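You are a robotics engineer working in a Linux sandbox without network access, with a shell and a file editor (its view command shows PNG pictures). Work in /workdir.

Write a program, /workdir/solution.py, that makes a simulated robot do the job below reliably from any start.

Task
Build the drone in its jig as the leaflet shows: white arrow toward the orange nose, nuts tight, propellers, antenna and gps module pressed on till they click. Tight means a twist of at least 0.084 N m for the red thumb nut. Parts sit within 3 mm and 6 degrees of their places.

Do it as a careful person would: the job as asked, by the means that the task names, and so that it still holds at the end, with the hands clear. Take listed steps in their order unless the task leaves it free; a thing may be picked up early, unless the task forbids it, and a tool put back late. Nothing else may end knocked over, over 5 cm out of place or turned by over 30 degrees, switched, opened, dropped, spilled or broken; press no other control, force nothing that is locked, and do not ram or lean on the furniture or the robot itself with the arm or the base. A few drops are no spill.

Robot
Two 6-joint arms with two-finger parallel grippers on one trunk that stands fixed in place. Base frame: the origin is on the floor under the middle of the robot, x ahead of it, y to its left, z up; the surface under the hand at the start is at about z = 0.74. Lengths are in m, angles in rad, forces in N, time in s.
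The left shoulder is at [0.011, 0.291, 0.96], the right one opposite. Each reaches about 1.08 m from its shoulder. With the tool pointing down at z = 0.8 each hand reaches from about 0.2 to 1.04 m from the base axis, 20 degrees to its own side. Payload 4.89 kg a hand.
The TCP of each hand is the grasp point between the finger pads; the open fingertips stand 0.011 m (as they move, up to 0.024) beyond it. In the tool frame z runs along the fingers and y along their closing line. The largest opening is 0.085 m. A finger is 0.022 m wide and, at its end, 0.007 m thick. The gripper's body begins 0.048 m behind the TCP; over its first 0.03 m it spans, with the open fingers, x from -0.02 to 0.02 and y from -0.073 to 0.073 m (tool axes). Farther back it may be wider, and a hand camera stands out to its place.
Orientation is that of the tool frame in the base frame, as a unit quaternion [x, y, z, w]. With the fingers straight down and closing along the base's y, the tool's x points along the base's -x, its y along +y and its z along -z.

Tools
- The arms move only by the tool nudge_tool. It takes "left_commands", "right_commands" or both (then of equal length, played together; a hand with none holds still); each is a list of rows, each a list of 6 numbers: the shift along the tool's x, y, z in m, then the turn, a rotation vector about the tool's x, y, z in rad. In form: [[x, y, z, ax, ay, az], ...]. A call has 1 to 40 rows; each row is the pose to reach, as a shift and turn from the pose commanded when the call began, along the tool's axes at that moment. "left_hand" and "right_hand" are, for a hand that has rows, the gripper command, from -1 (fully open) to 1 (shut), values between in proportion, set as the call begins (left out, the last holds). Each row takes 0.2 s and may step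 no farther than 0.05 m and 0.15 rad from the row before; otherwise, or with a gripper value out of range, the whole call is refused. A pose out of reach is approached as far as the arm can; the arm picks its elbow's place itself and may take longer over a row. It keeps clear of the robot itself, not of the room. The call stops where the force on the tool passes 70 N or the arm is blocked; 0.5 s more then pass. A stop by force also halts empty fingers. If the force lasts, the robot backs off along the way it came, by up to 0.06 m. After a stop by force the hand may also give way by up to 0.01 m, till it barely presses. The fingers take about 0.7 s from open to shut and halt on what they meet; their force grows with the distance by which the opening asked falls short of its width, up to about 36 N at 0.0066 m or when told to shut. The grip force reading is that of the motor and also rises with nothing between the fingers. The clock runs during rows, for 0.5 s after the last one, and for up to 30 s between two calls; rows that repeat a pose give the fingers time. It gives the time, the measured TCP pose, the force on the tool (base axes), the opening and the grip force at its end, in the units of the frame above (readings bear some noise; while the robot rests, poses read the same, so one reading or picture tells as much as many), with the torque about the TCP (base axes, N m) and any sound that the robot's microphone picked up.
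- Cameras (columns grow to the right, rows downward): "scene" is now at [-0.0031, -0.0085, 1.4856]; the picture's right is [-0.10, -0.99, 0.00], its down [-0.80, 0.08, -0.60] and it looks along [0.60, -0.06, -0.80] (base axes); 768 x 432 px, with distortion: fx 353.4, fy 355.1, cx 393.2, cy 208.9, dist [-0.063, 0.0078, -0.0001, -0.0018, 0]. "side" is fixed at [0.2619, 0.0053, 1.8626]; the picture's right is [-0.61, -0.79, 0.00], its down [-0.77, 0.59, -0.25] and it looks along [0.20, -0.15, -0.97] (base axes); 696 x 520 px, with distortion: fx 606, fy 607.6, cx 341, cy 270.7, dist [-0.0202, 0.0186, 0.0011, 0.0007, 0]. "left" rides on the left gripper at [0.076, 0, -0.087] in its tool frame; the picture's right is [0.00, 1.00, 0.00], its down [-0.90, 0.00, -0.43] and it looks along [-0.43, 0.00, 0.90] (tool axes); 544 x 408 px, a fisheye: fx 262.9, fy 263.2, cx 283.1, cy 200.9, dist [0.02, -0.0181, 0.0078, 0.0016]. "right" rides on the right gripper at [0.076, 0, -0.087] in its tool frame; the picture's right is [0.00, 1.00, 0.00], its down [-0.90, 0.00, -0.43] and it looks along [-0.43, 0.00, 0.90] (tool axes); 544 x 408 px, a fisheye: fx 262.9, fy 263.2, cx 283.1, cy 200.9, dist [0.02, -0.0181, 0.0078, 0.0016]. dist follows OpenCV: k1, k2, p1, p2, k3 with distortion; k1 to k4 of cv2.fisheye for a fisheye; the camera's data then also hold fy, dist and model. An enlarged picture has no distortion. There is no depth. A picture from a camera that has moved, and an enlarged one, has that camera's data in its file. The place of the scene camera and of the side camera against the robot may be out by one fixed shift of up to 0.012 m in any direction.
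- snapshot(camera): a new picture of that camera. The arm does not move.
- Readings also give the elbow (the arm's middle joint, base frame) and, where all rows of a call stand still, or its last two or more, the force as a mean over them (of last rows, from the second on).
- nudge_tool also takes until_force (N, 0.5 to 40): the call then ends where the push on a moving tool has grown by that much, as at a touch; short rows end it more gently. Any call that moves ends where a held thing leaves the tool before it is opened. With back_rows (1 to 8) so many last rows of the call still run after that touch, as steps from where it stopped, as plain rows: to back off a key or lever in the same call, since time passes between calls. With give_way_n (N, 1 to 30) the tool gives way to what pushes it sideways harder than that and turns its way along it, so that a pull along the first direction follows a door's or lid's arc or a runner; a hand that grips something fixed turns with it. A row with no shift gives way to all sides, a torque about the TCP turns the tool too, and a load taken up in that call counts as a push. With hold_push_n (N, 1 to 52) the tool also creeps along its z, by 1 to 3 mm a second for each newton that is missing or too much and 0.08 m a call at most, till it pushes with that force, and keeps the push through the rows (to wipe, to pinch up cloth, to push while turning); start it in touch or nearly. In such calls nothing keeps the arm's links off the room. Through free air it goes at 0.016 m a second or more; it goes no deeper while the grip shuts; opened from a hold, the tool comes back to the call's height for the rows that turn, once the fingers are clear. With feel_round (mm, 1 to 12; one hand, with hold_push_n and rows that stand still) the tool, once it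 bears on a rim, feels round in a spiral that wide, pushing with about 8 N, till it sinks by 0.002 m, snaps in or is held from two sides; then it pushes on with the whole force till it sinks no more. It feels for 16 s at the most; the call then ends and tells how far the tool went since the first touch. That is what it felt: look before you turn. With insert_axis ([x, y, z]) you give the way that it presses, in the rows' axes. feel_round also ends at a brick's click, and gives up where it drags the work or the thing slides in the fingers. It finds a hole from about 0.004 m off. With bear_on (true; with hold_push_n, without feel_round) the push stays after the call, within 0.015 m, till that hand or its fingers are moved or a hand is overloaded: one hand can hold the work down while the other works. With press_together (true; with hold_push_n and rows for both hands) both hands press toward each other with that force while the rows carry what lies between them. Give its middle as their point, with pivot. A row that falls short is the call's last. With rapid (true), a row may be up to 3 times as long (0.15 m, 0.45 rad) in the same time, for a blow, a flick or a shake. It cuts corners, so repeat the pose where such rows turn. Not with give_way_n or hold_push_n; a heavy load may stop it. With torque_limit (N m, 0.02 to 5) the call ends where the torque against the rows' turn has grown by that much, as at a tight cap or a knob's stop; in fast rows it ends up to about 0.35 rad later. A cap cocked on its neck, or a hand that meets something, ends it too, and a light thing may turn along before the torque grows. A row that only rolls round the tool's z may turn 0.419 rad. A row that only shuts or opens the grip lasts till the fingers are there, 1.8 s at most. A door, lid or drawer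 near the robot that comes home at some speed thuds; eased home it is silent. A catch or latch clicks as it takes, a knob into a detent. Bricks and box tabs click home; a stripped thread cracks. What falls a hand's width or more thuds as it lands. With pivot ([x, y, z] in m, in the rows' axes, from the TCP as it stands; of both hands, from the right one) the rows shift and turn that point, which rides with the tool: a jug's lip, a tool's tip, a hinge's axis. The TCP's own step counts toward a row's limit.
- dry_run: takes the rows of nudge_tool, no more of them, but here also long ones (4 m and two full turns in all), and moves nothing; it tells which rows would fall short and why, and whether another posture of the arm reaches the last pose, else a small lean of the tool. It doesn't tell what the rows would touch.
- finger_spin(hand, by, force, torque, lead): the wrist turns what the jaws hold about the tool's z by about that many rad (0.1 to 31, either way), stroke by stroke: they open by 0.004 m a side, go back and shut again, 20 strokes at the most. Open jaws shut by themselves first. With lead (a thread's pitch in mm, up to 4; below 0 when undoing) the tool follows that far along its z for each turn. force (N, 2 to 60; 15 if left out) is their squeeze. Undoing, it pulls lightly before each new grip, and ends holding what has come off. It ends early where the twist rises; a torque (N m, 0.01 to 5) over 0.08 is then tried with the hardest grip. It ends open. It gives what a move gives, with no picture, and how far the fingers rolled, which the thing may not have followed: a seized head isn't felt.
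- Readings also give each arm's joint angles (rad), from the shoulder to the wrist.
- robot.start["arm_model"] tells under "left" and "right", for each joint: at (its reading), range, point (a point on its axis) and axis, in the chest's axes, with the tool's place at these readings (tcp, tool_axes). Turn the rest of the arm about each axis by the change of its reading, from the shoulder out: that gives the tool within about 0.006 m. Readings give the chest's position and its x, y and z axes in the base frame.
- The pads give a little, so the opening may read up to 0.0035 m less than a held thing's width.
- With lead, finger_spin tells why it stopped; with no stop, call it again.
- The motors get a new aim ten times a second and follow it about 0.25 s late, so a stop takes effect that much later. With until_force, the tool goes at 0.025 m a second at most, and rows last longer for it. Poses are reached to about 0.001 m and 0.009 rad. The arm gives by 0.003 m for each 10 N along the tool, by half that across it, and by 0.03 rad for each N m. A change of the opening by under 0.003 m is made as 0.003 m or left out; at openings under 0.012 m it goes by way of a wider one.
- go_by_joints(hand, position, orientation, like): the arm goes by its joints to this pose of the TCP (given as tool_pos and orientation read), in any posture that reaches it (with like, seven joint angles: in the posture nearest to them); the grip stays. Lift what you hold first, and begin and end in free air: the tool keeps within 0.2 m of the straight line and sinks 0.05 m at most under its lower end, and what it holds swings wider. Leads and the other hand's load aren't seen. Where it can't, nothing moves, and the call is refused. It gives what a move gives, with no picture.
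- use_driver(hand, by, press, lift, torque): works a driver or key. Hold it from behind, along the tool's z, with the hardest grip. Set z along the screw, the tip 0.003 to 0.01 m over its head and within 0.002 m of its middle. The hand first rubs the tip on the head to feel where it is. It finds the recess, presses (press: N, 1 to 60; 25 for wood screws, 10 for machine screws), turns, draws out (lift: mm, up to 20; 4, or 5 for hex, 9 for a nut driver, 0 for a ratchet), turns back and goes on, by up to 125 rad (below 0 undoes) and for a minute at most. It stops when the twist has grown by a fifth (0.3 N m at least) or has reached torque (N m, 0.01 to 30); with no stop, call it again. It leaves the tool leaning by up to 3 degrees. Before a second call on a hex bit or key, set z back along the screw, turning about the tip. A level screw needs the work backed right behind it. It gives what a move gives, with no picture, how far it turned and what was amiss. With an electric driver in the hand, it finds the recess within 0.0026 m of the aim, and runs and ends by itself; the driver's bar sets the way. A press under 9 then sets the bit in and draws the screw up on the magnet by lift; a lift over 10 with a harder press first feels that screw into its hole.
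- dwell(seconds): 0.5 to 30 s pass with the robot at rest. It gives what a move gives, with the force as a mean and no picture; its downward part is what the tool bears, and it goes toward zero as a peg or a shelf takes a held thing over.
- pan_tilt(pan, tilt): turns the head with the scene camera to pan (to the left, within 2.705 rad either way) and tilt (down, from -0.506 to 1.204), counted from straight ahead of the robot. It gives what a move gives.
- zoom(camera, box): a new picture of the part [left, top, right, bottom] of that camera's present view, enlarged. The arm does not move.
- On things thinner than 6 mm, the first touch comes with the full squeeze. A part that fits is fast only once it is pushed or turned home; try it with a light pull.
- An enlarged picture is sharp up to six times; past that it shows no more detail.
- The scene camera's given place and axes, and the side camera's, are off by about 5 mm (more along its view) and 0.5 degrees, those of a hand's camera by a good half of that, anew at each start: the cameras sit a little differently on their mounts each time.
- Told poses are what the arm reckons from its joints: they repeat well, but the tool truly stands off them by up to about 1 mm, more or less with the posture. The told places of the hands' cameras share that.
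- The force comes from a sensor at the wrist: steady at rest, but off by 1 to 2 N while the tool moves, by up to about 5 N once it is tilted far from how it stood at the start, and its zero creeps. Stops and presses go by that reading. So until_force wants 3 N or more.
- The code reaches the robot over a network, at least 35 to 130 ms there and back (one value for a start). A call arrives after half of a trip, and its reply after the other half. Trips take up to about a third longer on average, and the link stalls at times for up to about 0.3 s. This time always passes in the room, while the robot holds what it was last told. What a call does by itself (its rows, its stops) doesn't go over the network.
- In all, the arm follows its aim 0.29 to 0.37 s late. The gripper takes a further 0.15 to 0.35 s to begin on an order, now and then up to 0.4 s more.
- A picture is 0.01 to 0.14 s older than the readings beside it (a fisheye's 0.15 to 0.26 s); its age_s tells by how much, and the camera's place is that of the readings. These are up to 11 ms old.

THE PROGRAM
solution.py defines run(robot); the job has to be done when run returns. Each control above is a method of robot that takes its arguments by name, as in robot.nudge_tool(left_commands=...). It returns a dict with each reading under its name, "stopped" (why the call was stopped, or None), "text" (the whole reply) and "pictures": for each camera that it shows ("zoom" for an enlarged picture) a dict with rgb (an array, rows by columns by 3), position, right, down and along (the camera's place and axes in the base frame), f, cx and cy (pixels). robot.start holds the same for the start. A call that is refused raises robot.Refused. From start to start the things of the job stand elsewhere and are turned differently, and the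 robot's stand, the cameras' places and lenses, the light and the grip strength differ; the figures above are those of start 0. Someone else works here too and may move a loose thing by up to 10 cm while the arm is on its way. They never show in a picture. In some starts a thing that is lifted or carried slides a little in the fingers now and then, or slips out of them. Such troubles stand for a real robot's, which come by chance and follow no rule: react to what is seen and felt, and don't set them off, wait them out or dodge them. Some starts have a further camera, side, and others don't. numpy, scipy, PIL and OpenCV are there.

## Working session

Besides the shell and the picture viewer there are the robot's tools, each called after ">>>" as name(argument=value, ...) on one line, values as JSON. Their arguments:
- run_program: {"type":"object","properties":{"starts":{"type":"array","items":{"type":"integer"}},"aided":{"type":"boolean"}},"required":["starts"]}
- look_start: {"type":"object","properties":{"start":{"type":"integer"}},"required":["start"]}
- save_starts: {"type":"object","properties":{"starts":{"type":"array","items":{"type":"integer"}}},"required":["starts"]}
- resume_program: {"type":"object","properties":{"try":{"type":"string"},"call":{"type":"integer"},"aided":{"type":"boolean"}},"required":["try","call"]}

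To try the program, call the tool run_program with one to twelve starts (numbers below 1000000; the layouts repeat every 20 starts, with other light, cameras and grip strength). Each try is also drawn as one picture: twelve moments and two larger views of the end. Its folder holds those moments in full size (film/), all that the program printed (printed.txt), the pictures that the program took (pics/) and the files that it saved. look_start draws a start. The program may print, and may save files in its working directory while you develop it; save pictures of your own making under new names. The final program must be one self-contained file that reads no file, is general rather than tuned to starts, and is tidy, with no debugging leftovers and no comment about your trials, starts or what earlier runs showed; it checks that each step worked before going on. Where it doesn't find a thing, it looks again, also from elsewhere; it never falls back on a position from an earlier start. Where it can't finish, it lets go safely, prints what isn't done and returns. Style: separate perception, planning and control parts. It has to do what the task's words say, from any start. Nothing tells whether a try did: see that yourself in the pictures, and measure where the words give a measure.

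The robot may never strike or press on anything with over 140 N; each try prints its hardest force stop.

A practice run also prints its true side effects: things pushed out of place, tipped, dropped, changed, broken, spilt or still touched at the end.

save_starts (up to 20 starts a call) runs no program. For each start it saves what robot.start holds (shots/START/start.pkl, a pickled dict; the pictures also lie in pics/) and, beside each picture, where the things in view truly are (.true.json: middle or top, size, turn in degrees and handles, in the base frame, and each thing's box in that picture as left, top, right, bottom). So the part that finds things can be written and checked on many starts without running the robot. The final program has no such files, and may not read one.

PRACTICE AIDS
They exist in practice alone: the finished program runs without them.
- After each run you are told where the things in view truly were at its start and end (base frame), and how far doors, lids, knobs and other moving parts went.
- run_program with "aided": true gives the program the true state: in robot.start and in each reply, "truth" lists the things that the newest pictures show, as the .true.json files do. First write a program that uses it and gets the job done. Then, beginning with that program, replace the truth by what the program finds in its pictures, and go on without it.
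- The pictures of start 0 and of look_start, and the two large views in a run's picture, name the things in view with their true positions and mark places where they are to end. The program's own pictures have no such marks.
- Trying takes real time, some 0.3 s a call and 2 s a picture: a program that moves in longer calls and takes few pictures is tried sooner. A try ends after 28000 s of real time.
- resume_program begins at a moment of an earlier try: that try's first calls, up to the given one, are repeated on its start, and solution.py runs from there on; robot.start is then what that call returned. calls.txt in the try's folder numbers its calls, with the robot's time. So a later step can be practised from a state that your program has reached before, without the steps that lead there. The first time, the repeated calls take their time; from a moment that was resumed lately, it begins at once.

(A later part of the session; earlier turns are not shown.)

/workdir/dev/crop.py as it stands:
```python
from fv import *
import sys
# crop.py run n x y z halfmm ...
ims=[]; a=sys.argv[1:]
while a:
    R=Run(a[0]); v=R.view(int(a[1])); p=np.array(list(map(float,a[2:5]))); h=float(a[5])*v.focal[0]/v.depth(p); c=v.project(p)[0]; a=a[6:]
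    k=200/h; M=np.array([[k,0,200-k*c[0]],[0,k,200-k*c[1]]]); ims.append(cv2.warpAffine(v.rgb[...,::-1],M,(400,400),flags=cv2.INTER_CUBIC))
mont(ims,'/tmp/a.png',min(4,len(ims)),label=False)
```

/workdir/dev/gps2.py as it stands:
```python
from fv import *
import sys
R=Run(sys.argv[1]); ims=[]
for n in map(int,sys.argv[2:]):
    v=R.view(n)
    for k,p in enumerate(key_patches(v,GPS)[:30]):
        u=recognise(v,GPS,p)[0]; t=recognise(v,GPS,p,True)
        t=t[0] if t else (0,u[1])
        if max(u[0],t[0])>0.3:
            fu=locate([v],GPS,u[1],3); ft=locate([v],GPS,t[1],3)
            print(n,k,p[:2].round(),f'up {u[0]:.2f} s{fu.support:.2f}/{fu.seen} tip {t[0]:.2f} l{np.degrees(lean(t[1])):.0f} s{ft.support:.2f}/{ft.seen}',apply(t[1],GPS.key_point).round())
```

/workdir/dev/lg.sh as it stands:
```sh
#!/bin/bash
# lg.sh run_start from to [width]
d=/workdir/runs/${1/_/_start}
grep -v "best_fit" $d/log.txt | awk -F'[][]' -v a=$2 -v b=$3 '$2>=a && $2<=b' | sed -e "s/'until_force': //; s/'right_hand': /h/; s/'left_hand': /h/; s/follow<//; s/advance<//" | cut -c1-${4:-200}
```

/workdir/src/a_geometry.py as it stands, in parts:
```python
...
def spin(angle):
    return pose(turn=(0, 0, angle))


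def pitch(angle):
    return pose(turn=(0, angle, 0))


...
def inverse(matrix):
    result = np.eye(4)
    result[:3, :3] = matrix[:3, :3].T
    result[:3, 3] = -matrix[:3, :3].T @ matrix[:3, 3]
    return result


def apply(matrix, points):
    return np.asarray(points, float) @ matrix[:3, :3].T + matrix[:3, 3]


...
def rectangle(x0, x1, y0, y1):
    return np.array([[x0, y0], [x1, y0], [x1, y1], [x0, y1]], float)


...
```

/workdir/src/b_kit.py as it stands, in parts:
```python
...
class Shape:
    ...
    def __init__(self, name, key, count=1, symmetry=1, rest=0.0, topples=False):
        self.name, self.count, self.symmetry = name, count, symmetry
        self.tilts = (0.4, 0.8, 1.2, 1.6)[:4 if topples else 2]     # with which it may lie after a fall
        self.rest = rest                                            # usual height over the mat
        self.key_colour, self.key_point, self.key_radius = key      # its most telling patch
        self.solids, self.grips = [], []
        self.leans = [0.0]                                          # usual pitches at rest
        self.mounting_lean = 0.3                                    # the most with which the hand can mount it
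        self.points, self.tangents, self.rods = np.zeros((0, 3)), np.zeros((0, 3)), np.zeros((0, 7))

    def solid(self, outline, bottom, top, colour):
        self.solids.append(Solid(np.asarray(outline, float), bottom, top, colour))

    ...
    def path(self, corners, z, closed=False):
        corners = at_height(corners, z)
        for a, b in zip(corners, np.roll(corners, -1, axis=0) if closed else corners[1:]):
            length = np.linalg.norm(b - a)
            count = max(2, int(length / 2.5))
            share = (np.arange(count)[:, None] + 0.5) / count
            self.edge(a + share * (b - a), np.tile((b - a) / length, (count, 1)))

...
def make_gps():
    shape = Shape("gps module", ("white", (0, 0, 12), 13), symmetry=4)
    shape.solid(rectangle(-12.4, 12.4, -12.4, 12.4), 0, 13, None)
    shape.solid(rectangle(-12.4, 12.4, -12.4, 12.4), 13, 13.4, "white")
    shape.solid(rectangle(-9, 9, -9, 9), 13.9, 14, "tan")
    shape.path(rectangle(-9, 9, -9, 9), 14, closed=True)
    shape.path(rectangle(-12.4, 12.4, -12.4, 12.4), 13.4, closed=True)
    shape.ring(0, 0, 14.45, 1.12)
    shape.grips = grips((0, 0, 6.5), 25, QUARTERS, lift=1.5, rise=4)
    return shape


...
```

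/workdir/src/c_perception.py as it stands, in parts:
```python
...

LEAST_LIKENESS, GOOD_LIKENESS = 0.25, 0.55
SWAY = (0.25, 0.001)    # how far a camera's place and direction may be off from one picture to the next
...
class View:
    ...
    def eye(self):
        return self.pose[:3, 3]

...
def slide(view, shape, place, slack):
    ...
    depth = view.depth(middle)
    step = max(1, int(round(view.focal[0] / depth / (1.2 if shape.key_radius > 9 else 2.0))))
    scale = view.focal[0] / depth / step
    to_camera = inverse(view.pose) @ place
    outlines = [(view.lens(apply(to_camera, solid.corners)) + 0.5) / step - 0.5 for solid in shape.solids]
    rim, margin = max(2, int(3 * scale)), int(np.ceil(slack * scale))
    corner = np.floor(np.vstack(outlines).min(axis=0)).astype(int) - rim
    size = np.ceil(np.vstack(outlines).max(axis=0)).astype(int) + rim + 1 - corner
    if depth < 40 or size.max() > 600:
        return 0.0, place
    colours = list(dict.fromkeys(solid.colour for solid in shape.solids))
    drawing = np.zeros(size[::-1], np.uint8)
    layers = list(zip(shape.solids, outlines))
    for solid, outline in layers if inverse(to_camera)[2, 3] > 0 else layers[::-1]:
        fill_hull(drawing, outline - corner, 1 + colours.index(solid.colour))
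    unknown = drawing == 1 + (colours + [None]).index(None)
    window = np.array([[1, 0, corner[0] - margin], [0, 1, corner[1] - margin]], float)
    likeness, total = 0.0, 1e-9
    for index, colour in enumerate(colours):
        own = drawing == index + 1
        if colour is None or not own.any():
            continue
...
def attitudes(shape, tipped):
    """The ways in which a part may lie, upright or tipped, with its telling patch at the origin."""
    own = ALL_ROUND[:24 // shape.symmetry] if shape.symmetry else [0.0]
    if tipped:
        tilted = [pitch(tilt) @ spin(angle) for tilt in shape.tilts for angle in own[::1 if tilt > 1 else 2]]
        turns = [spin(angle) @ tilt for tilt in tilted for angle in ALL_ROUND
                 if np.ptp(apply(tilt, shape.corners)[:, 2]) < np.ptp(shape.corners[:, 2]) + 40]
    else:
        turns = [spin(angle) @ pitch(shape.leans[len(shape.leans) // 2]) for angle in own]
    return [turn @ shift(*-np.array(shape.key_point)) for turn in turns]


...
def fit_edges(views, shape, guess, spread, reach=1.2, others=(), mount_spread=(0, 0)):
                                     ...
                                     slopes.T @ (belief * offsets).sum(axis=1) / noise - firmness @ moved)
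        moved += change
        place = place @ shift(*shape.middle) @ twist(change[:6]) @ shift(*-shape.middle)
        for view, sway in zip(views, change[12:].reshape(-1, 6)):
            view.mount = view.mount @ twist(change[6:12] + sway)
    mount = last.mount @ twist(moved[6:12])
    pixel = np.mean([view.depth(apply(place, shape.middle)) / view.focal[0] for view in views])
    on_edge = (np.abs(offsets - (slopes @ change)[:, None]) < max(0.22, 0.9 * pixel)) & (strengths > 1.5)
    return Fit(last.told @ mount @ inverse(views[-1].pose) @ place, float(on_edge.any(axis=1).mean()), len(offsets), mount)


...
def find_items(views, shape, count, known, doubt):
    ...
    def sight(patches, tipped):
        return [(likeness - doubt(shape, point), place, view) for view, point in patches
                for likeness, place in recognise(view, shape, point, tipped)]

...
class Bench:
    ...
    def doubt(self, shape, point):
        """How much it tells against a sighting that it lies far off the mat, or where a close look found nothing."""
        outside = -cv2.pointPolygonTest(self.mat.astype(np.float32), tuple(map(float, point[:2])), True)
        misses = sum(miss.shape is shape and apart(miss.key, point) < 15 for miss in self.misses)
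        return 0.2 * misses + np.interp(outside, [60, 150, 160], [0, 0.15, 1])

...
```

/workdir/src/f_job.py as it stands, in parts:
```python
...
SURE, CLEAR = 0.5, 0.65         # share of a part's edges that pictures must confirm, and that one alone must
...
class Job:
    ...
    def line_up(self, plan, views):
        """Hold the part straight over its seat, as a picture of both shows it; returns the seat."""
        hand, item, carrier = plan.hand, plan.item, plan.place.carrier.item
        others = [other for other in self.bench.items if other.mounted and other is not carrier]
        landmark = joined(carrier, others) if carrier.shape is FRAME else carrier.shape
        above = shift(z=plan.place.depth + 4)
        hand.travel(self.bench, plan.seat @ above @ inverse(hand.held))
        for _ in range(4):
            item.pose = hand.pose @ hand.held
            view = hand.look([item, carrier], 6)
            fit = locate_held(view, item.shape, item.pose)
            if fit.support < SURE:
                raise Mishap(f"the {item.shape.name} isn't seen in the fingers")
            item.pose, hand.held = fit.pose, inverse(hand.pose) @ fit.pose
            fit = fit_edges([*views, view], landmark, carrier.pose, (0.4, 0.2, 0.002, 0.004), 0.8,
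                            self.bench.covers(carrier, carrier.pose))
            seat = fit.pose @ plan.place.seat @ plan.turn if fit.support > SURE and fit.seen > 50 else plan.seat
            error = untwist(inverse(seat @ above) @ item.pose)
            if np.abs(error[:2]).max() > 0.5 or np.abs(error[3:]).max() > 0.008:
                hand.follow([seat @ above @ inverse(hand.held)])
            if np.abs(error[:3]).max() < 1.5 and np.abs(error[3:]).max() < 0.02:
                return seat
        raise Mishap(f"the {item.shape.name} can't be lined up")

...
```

```bash
cd /workdir/dev && python3 crop.py 017_11 371 670 -463 757 35 017_11 7 670 -463 757 35 017_5 356 837 -250 747 35 017_5 358 837 -250 747 30 017_5 366 643 77 810 30 017_5 378 643 78 803 30 017_10 458 598 -529 747 35 017_3 401 600 -389 757 35; ../dev/lg.sh 017_5 359 378 160
```

```text
[359] t818 r take r3  -> (836.8,-251.3,781.4 y164.6 l0.3) F[0.2, 0.2, 0.4] w34.8 
[360] t819 r take r3 {6} -> (836.8,-251.2,769.0 y164.6 l0.2) F[0.3, 0.4, 0.3] w34.8 
[361] t821 r set_fingers<take r1 {h1.0} -> (836.9,-251.2,769.0 y164.6 l0.3) F[0.8, 0.6, 0.3] w24.7 
[361]    plan right mount at [0.0, 0.0, 6.5] side 90 lean 0.0 lift 0.0 cost 1.4 item (836.9,-251.7,739.4 y74.3 l0.1)
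[362] t822 r bring r3  -> (836.9,-251.4,791.6 y164.6 l0.3) F[0.2, 0.2, -0.2] w24.7 
[363] t826 r hover r19  -> (689.1,77.1,850.1 y179.7 l0.5) F[0.4, 0.1, -0.3] w24.7 
[364]    fit look_at_carrier<bring top plate v[364] (643.2,77.8,793.9 y-0.8 l0.4) s0.88/200 d(-0.03 0.28 -0.31 | 0.6 -0.2 -0.7)
[365] t828 r travel r6  -> (642.8,77.9,834.8 y179.7 l0.5) F[0.7, 0.4, -0.3] w24.7 
[366]    fit locate_held<line_up gps module v[366] (642.6,76.9,805.1 y89.3 l0.4) s0.88/68 d(-1.23 0.18 -0.11 | -0.4 0.4 -0.4)
[366]    fit line_up<bring top plate v[364, 366] (642.9,78.1,793.6 y-0.7 l0.4) s0.88/250 d(-0.29 0.22 -0.25 | -0.0 0.0 0.1)
[367] t830 r line_up r3  -> (643.9,78.9,834.6 y179.7 l0.9) F[0.0, 0.3, -0.3] w24.7 
[368] t832 r lower r8 {4} -> (643.8,78.9,828.2 y179.7 l0.9) F[-0.1, 0.2, -0.1] w24.7 STOP row 8 (right hand): touch
[368]    lower gps module False gap 2.3
[369] t834 r bring r3  -> (643.9,78.8,835.8 y179.7 l0.9) F[0.4, 0.0, -0.4] w24.7 
[370] t836 r travel r7  -> (643.8,79.2,834.7 y179.7 l0.9) F[0.4, 0.2, -0.2] w24.7 
[371]    fit locate_held<line_up gps module v[371] (643.4,78.0,804.9 y89.1 l0.4) s0.90/67 d(-0.38 0.16 -0.07 | -0.0 0.3 -0.2)
[371]    fit line_up<bring top plate v[364, 371] (643.0,78.1,793.6 y-0.7 l0.4) s0.87/257 d(-0.21 0.29 -0.30 | -0.0 0.0 0.1)
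[372] t838 r lower r8 {4} -> (642.9,78.7,827.5 y179.7 l0.9) F[0.3, 0.5, 2.2] w24.7 
[373] t839 r lower r1  -> (642.4,78.6,827.6 y179.7 l0.9) F[2.5, 1.5, 0.5] w24.7 
[374] t840 r lower r4 {4} -> (642.5,78.7,827.6 y179.7 l0.9) F[0.7, 1.0, 1.5] w24.7 STOP row 4 (right hand): touch
[374]    lower gps module True gap 1.7
[375] t844 r press_home r20 {28} -> (643.0,78.7,826.0 y179.7 l0.8) F[0.7, 1.2, 1.0] w24.7 STOP row 13 (right hand): touch
[375]    TEXT heard: snap
[376] t845 r set_fingers<let_go r1 {h0.231} -> (641.2,77.6,824.9 y179.7 l0.9) F[0.0, 0.6, 0.2] w32.9 
[377] t846 r let_go r3  -> (641.5,77.9,845.0 y179.7 l0.9) F[0.6, 0.2, -0.1] w32.9 
[378]    fit mount<fill_one gps module v[378] (642.8,78.1,796.5 y89.5 l0.5) s1.00/76 d(0.02 0.24 0.37 | -0.5 0.4 0.2)
[378] === antenna right at (519.8,-292.9,750.0 y0.0 l0.0) cost 2.3 cpu 28 real 4316Traceback (most recent call last):
  File "/workdir/dev/crop.py", line 6, in <module>
    R=Run(a[0]); v=R.view(int(a[1])); p=np.array(list(map(float,a[2:5]))); h=float(a[5])*v.focal[0]/v.depth(p); c=v.project(p)[0]; a=a[6:]
                   ~~~~~~^^^^^^^^^^^
  File "/workdir/dev/fv.py", line 18, in view
    _,p,j,m,t,o,b=s.raw[n]; return View({**p,'rgb':cv2.imdecode(j,1)},m,t,o,b)
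                  ~~~~~^^^
KeyError: 458
```

View /tmp/a.png

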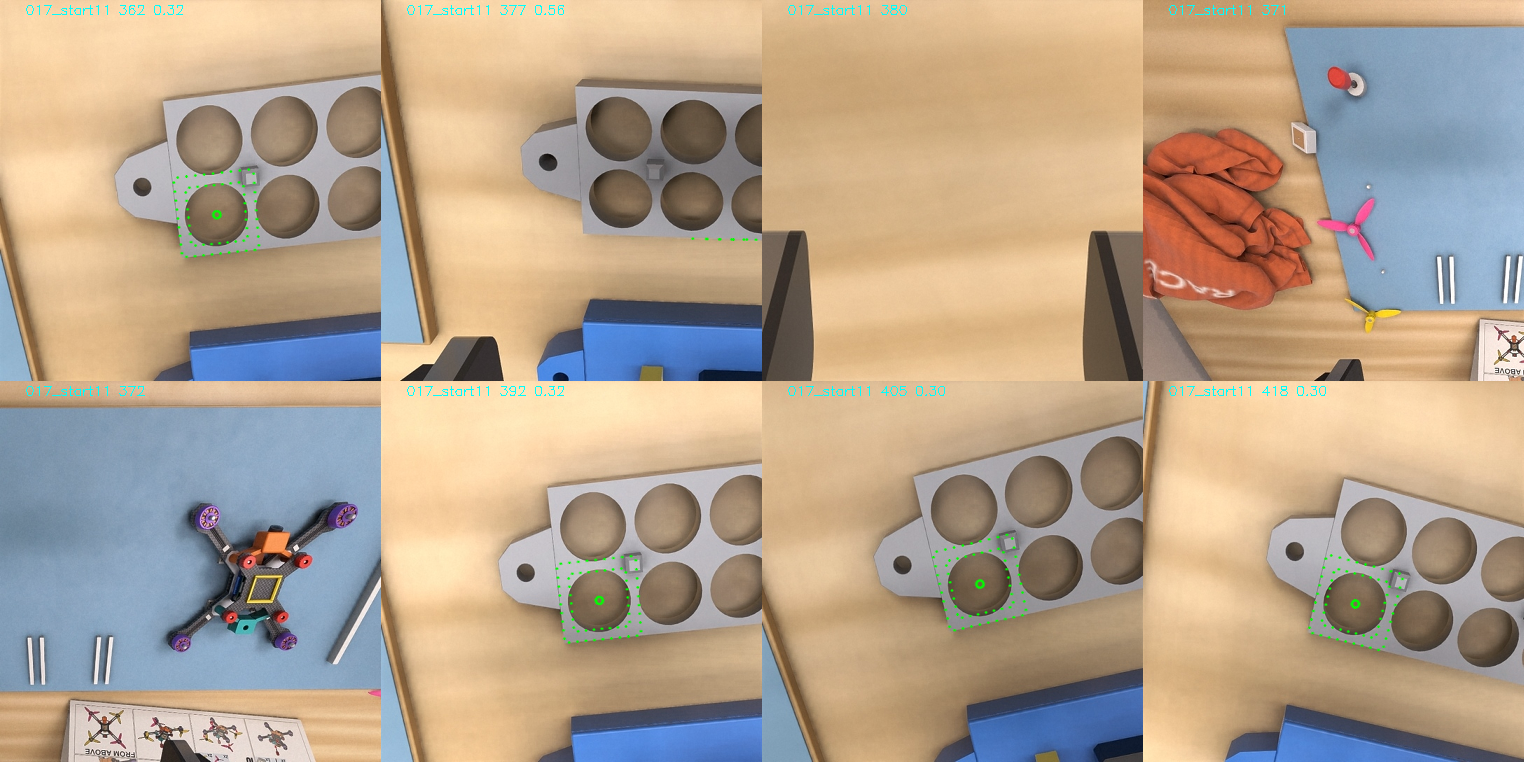

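```bash
cd /workdir/dev && sed -i 's/        _,p,j,m,t,o,b=s.raw\[n\];/        n=min(s.raw,key=lambda k:abs(k-n-0.1)); _,p,j,m,t,o,b=s.raw[n];/' fv.py && python3 crop.py 017_11 371 670 -463 757 35 017_11 7 670 -463 757 35 017_5 356 837 -250 747 35 017_5 358 837 -250 747 30 017_5 366 643 77 810 30 017_5 378 643 78 803 30 017_10 455 598 -529 747 35 017_3 401 600 -389 757 35
```

```text
(no output)
```

View /tmp/a.png

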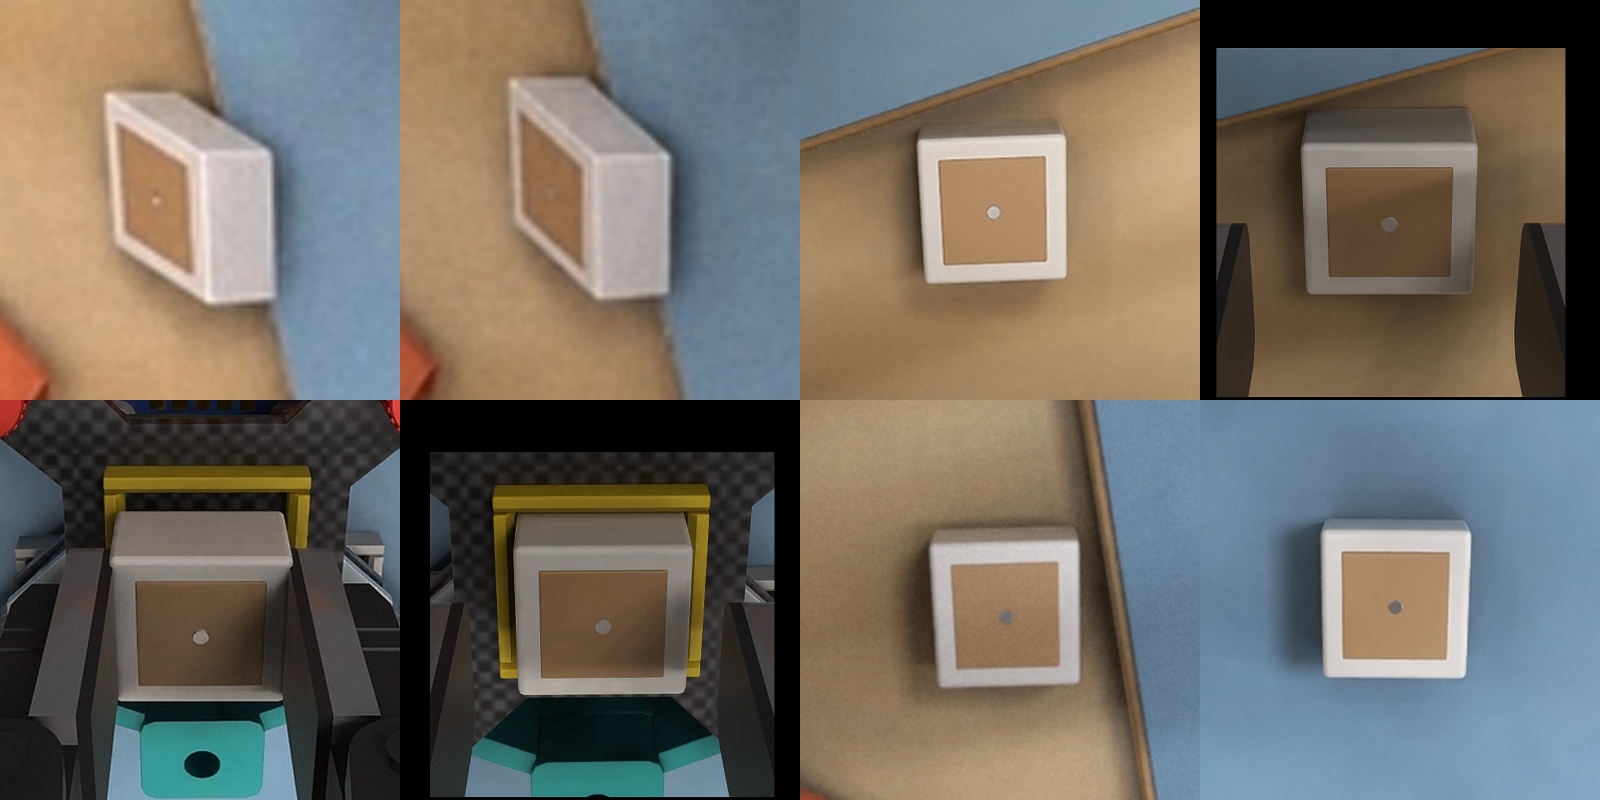

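```bash
cd /workdir && python3 - <<'E'
p='src/b_kit.py'; s=open(p).read()
s=s.replace("""    shape.solid(rectangle(-12.4, 12.4, -12.4, 12.4), 0, 13, None)
    shape.solid(rectangle(-12.4, 12.4, -12.4, 12.4), 13, 13.4, "white")
    shape.solid(rectangle(-9, 9, -9, 9), 13.9, 14, "tan")
    shape.path(rectangle(-9, 9, -9, 9), 14, closed=True)
    shape.path(rectangle(-12.4, 12.4, -12.4, 12.4), 13.4, closed=True)
""","""    body, patch = rectangle(-12.4, 12.4, -12.4, 12.4), rectangle(-9, 9, -9, 9)
    shape.solid(body, 0, 13.4, "white")
    shape.solid(patch, 13.9, 14, "tan")
    for outline, z in ((body, 0.5), (body, 13.4), (patch, 14)):
        shape.path(outline, z, closed=True)
""")
s=s.replace("""        self.tilts = (0.4, 0.8, 1.2, 1.6)[:4 if topples else 2]     # with which it may lie after a fall
""","""        self.topples = topples                                      # whether it can lie on its side
""")
open(p,'w').write(s)
p='src/c_perception.py'; s=open(p).read()
s=s.replace("""    if depth < 40 or size.max() > 600:
""","""    eye = inverse(to_camera)[:3, 3]
    if depth < 40 or size.max() > 600 or (eye[2] < 0.36 * np.linalg.norm(eye) and not shape.topples):
""").replace("layers if inverse(to_camera)[2, 3] > 0 else","layers if eye[2] > 0 else")
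s=s.replace("""        tilted = [pitch(tilt) @ spin(angle) for tilt in shape.tilts for angle in own[::1 if tilt > 1 else 2]]
""","""        tilted = [pitch(tilt) @ spin(angle) for tilt in (0.4, 0.8, 1.2, 1.6)[:4 if shape.topples else 2]
                  for angle in own[::1 if tilt > 1 else 2]]
""")
s=s.replace("""        return [(likeness - doubt(shape, point), place, view) for view, point in patches
""","""        return [(likeness - doubt(shape, apply(place, shape.key_point)), place, view) for view, point in patches
""")
s=s.replace("return 0.2 * misses + np.interp(outside, [60, 150, 160], [0, 0.15, 1])","return 0.25 * misses + np.interp(outside, [20, 150, 160], [0, 0.2, 1])")
s=s.replace("LEAST_LIKENESS, GOOD_LIKENESS = 0.25, 0.55","LEAST_LIKENESS, GOOD_LIKENESS = 0.25, 0.6")
s=s.replace("float(on_edge.any(axis=1).mean()), len(offsets), mount)","on_edge.any(axis=1).sum() / max(len(offsets), 45), len(offsets), mount)")
open(p,'w').write(s)
p='src/f_job.py'; s=open(p).read()
s=s.replace("if fit.support > SURE and fit.seen > 50 else","if fit.support > SURE else")
open(p,'w').write(s)
E
cd dev; sed -i 's/if max(u\[0\],t\[0\])>0.3:/if max(u[0],t[0]-.1)>0.45 and 520<p[0]<1000:/' gps2.py; python3 gps2.py 017_11 367 368 371 372 7; python3 gps2.py 017_5 3 4 7 8 356 358 366; ../dev/lg.sh 017_19 560 700 150 | grep -v "hover\|free_hands\|Trying\|fit "
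```

```text
368 7 [836. 471.] up 0.51 s0.44/94 tip 0.57 l23 s0.51/95 [845. 484. 762.]
368 17 [836. 524.] up 0.46 s0.54/95 tip 0.47 l22 s0.55/95 [845. 534. 762.]
371 0 [ 671. -457.] up 0.48 s0.39/94 tip 0.81 l35 s0.90/94 [ 669. -466.  762.]
7 0 [ 670. -457.] up 0.43 s0.85/94 tip 0.78 l41 s0.85/94 [ 669. -467.  762.]
3 7 [ 822. -249.] up 0.47 s0.82/95 tip 0.50 l34 s0.82/95 [ 833. -251.  762.]
4 14 [ 828. -251.] up 0.48 s0.86/95 tip 0.49 l29 s0.87/95 [ 835. -252.  762.]
8 7 [736. 573.] up 0.54 s0.48/94 tip 0.53 l23 s0.43/95 [746. 586. 762.]
356 1 [ 828. -252.] up 0.56 s0.78/85 tip 0.60 l24 s0.78/85 [ 834. -250.  762.]
366 0 [662.  80.] up 0.51 s0.31/78 tip 0.57 l39 s0.36/91 [672.  78. 762.]
[560] t1149 l travel r6 {h0.414} -> (575.7,299.2,806.4 y-174.3 l0.5) F[1.0, 0.0, 1.4] w23.7 
[562] t1150 l take r3  -> (575.5,298.9,793.8 y-174.3 l0.2) F[0.7, -0.6, 0.9] w23.7 
[563] t1152 l take r3 {6} -> (575.7,300.0,782.8 y-174.3 l0.2) F[1.7, -0.8, 0.8] w23.7 
[564] t1153 l set_fingers<take r1 {h1.0} -> (575.7,300.0,782.7 y-174.8 l0.2) F[1.5, -0.5, 0.4] w14.7 
[564]    plan left mount at [0.0, 0.0, 8.5] side 75 lean 0.0 lift 0.0 cost 1.1 item (575.6,299.2,749.6 y110.5 l0.2)
[565] t1154 l bring r3  -> (575.7,299.7,804.4 y-174.8 l0.2) F[1.5, -0.7, 0.5] w14.7 
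[566] MISHAP the left hand was stopped: stopped in row 18 (left hand): the held thing left the tool; the commanded pose is now the measured one
[574] === yellow propeller right at (742.0,-396.7,750.0 y30.0 l0.0) cost 1.3 cpu 53 real 5146
[577] t1171 r travel r6 {h0.414} -> (743.7,-396.0,805.9 y-180.0 l0.4) F[0.2, -1.9, 0.4] w25.6 
[579] t1172 r take r3  -> (743.8,-397.1,792.7 y178.5 l0.3) F[0.9, -1.6, 1.0] w25.6 
[580] t1174 r take r3 {6} -> (743.0,-397.0,782.3 y178.5 l0.2) F[0.1, -2.0, 0.6] w25.6 
[581] t1175 r set_fingers<take r1 {h1.0} -> (743.0,-397.1,782.3 y178.5 l0.2) F[0.6, -1.6, 1.0] w14.7 
[581]    plan right mount at [0.0, 0.0, 8.5] side 150 lean 0.0 lift 0.0 cost 0.8 item (743.6,-397.2,748.8 y28.7 l0.2)
[582] t1176 r bring r3  -> (743.0,-397.0,804.1 y178.5 l0.2) F[0.6, -1.5, 0.2] w14.7 
[585] t1182 r travel r6  -> (723.7,-92.1,827.8 y-162.6 l0.7) F[0.6, -1.7, 0.6] w14.7 
[587] t1184 r line_up r3  -> (723.0,-92.6,827.1 y-162.0 l3.0) F[1.0, -1.4, 0.5] w14.7 
[589] t1186 r lower r8 {4} -> (722.8,-92.3,823.7 y-162.0 l3.0) F[0.6, -1.7, 1.4] w14.7 STOP row 5 (right hand): touch
[589]    lower yellow propeller False gap 9.3
[590] t1187 r bring r3  -> (722.9,-92.6,828.1 y-162.0 l3.0) F[0.5, -1.5, 0.4] w14.7 
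[591] t1189 r travel r7  -> (723.5,-92.5,826.0 y-162.5 l3.0) F[0.4, -1.9, 0.1] w14.7 
[593] t1191 r lower r8 {4} -> (723.3,-92.5,823.9 y-162.5 l3.0) F[0.8, -2.2, 1.6] w14.7 STOP row 5 (right hand): touch
[594] t1195 r feel_round<lower r2 {'hold_push_n': 8, 'feel_round': 2.5, 'insert_axis': [0.037845898489668184, -0.033525345034807405, 0.998721051749588
[594]    TEXT the right tool went since the first touch: [-0.0022, -0.0001, -0.0067]
[595] t1196 r lower r5 {4} -> (721.2,-92.7,817.1 y-162.4 l2.2) F[0.6, -1.9, 2.2] w14.7 STOP row 4 (right hand): touch
[595]    lower yellow propeller True gap 2.6
[596] t1199 r press_home r21 {28} -> (721.7,-92.5,815.8 y-162.4 l2.4) F[-0.8, -4.7, 4.3] w14.7 STOP row 12 (right hand): touch
[596]    TEXT heard: snap
[597] t1200 r set_fingers<let_go r1 {h0.466} -> (721.9,-91.5,814.8 y-162.4 l2.1) F[0.1, -1.5, 1.7] w22.7 
[598] t1202 r let_go r3  -> (721.3,-92.0,838.0 y-162.4 l2.1) F[0.2, -1.5, 0.1] w22.7 
[599] === yellow propeller right at (715.6,5.1,754.0 y23.1 l56.0) cost 21.5 cpu 54 real 5281
[605] t1213 l travel r10 {h0.414} -> (730.6,54.4,823.5 y-133.1 l51.4) F[2.8, -1.7, 0.7] w25.0 
[607] t1215 l take r4  -> (731.4,42.5,819.1 y-99.1 l54.1) F[2.3, -0.3, 0.4] w25.0 
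[608] t1216 l take r3 {6} -> (725.5,37.6,812.4 y-99.1 l54.1) F[2.6, -1.3, 0.4] w25.0 
[609] t1218 l set_fingers<take r1 {h1.0} -> (727.4,35.5,812.4 y-99.4 l53.9) F[12.2, -7.8, 0.0] w1.6 
[610] t1220 l set_fingers<take r1 {h0.414} -> (728.2,35.3,813.0 y-99.2 l53.9) F[3.2, -1.3, -0.5] w25.0 
[610] MISHAP the fingers missed the yellow propeller
[618] === yellow propeller right at (669.1,34.2,754.7 y18.6 l61.6) cost 73.4 cpu 56 real 5344
[622] MISHAP the yellow propeller isn't where it was seen
[630] MISHAP no yellow propeller is seen
[638] === yellow propeller left at (688.3,27.5,754.0 y138.4 l56.0) cost 45.1 cpu 58 real 5388
[641] t1255 l travel r9 {h0.414} -> (682.9,34.6,854.1 y-178.0 l20.7) F[1.8, -1.8, 0.1] w24.3 
[642] t1257 l travel r6 {h0.414} -> (688.9,36.8,815.6 y-145.9 l25.8) F[2.6, -0.1, 0.8] w24.3 
[644] t1258 l take r3  -> (695.9,37.3,822.1 y-144.6 l26.9) F[1.5, -1.1, 0.8] w24.3 
[645] t1260 l take r4 {6} -> (694.1,30.9,810.6 y-144.7 l27.0) F[1.4, -0.7, 1.8] w24.3 STOP row 4 (left hand): touch
[645] MISHAP the fingers met something on their way to the yellow propeller
[653] === yellow propeller right at (698.4,27.5,753.5 y147.0 l52.3) cost 51.7 cpu 59 real 5429
[659] t1279 l travel r9 {h0.414} -> (658.4,76.6,856.6 y42.1 l37.2) F[1.4, -1.4, 1.7] w25.3 
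[660] t1280 l travel r5 {h0.414} -> (669.2,45.7,825.8 y27.4 l41.3) F[1.7, -0.1, 1.6] w25.3 
[662] t1282 l take r3  -> (673.5,41.7,818.5 y27.5 l41.5) F[1.0, 0.7, 4.9] w25.6 
[663] t1283 l take r4 {6} -> (674.2,40.8,818.6 y27.5 l41.6) F[1.9, -1.4, 4.3] w25.6 STOP row 3 (left hand): touch
[663] MISHAP the fingers met something on their way to the yellow propeller
[672] MISHAP no yellow propeller is seen
[680] MISHAP no yellow propeller is seen
[688] === yellow propeller right at (694.5,24.7,754.5 y174.7 l59.9) cost 40.6 cpu 62 real 5515
[691] t1313 r travel r7 {h0.414} -> (659.3,50.4,800.2 y-108.0 l43.3) F[0.7, -3.8, 1.4] w25.0 
[692] MISHAP the yellow propeller has moved
[700] MISHAP no yellow propeller is seen
```

```bash
cd /workdir/dev && grep "yellow propeller v" ../runs/017_start19/log.txt | awk '$1>"[600]"' | awk '{k=$1; s=$0; sub(/.* s0/,"0",s); s=s+0; if(s>b[k]){b[k]=s; l[k]=$0}} END{for(k in l) print l[k]}' | sort | cut -c1-110; K=0.7 C=4 python3 fv.py 017_19 603p 606 620p 622p 640 643 656 690
```

```text
[601]    fit best_fit<locate yellow propeller v[601] (698.0,20.4,753.8 y19.7 l55.6) s0.29/42 d(-1.40 -0.62 -0.
[603]    fit best_fit<locate yellow propeller v[601, 603] (701.4,15.5,793.7 y25.1 l83.0) s0.50/136 d(-4.65 -2.
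[606]    fit best_fit<locate yellow propeller v[601, 603, 606] (701.1,15.5,796.3 y125.2 l82.4) s0.66/215 d(6.4
[620]    fit best_fit<locate yellow propeller v[620] (679.1,20.0,757.0 y38.9 l80.7) s0.47/62 d(-3.99 0.26 0.86
[622]    fit best_fit<locate yellow propeller v[620, 622] (692.2,19.9,769.5 y132.2 l0.3) s0.43/155 d(-0.67 -2.
[640]    fit best_fit<locate yellow propeller v[640] (683.2,6.3,757.4 y130.1 l51.1) s0.69/49 d(-2.03 1.17 3.35
[643]    fit best_fit<locate yellow propeller v[640, 643] (684.3,10.7,774.2 y131.8 l55.4) s0.87/150 d(-2.10 1.
[655]    fit best_fit<locate yellow propeller v[655] (701.9,25.0,753.1 y148.6 l51.0) s0.46/26 d(-3.42 -1.79 -2
[657]    fit best_fit<locate yellow propeller v[655, 657] (684.7,11.5,773.2 y130.2 l52.9) s0.85/149 d(0.67 0.0
[661]    fit best_fit<locate yellow propeller v[655, 657, 661] (684.7,11.3,773.7 y130.2 l53.4) s0.90/228 d(-0.
[690]    fit best_fit<locate yellow propeller v[690] (694.2,20.6,753.1 y174.0 l60.6) s0.83/6 d(0.86 1.84 -3.88
```

View /tmp/a.png

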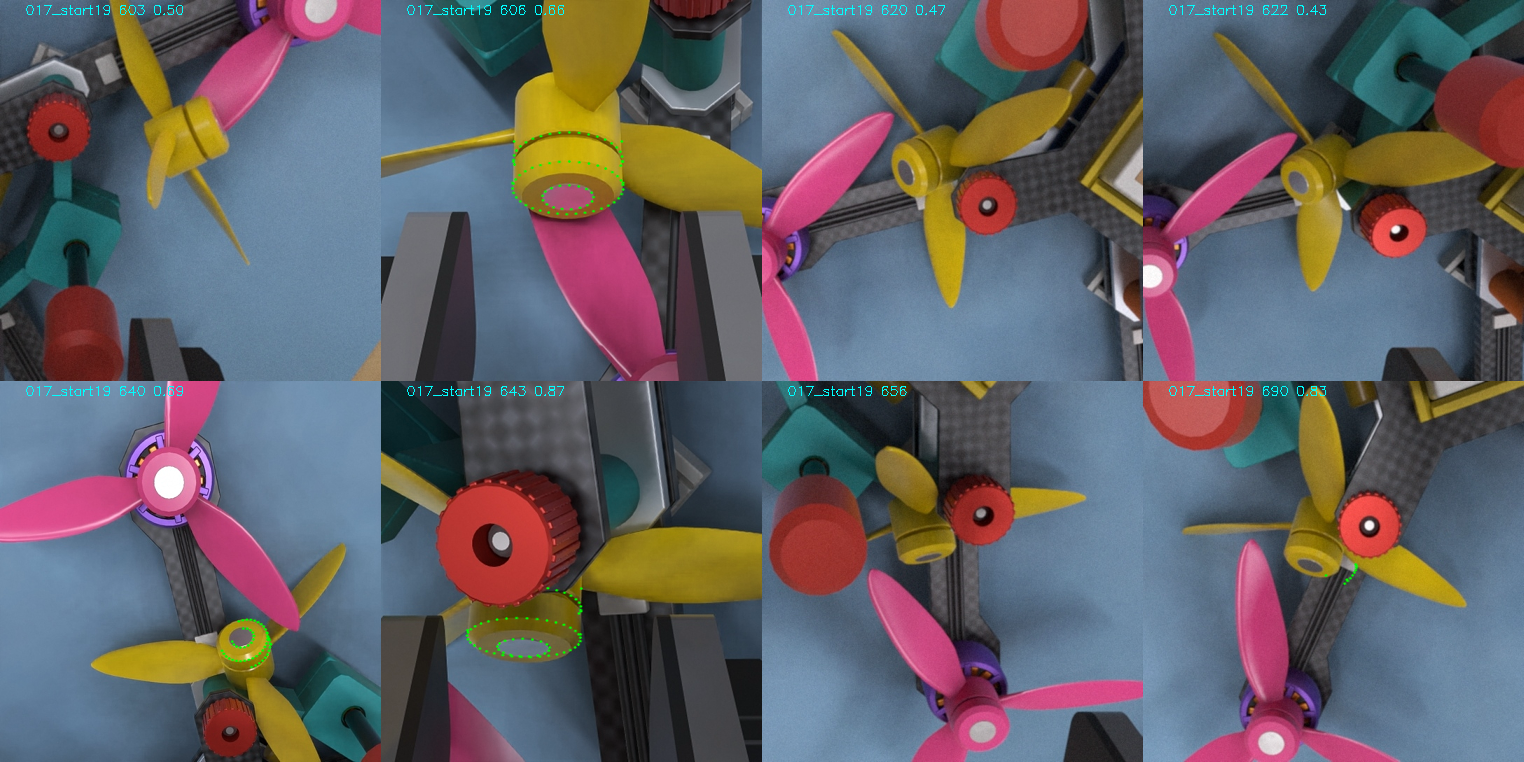

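```bash
cd /workdir; ls; wc -l src/*
```

```text
build.py
dev
mont.py
old
pics
runs
shots
solution.py
src
start0
  123 src/a_geometry.py
  391 src/b_kit.py
  583 src/c_perception.py
  237 src/d_planning.py
  181 src/e_control.py
  370 src/f_job.py
  116 src/z_debug.py
 2001 total
```

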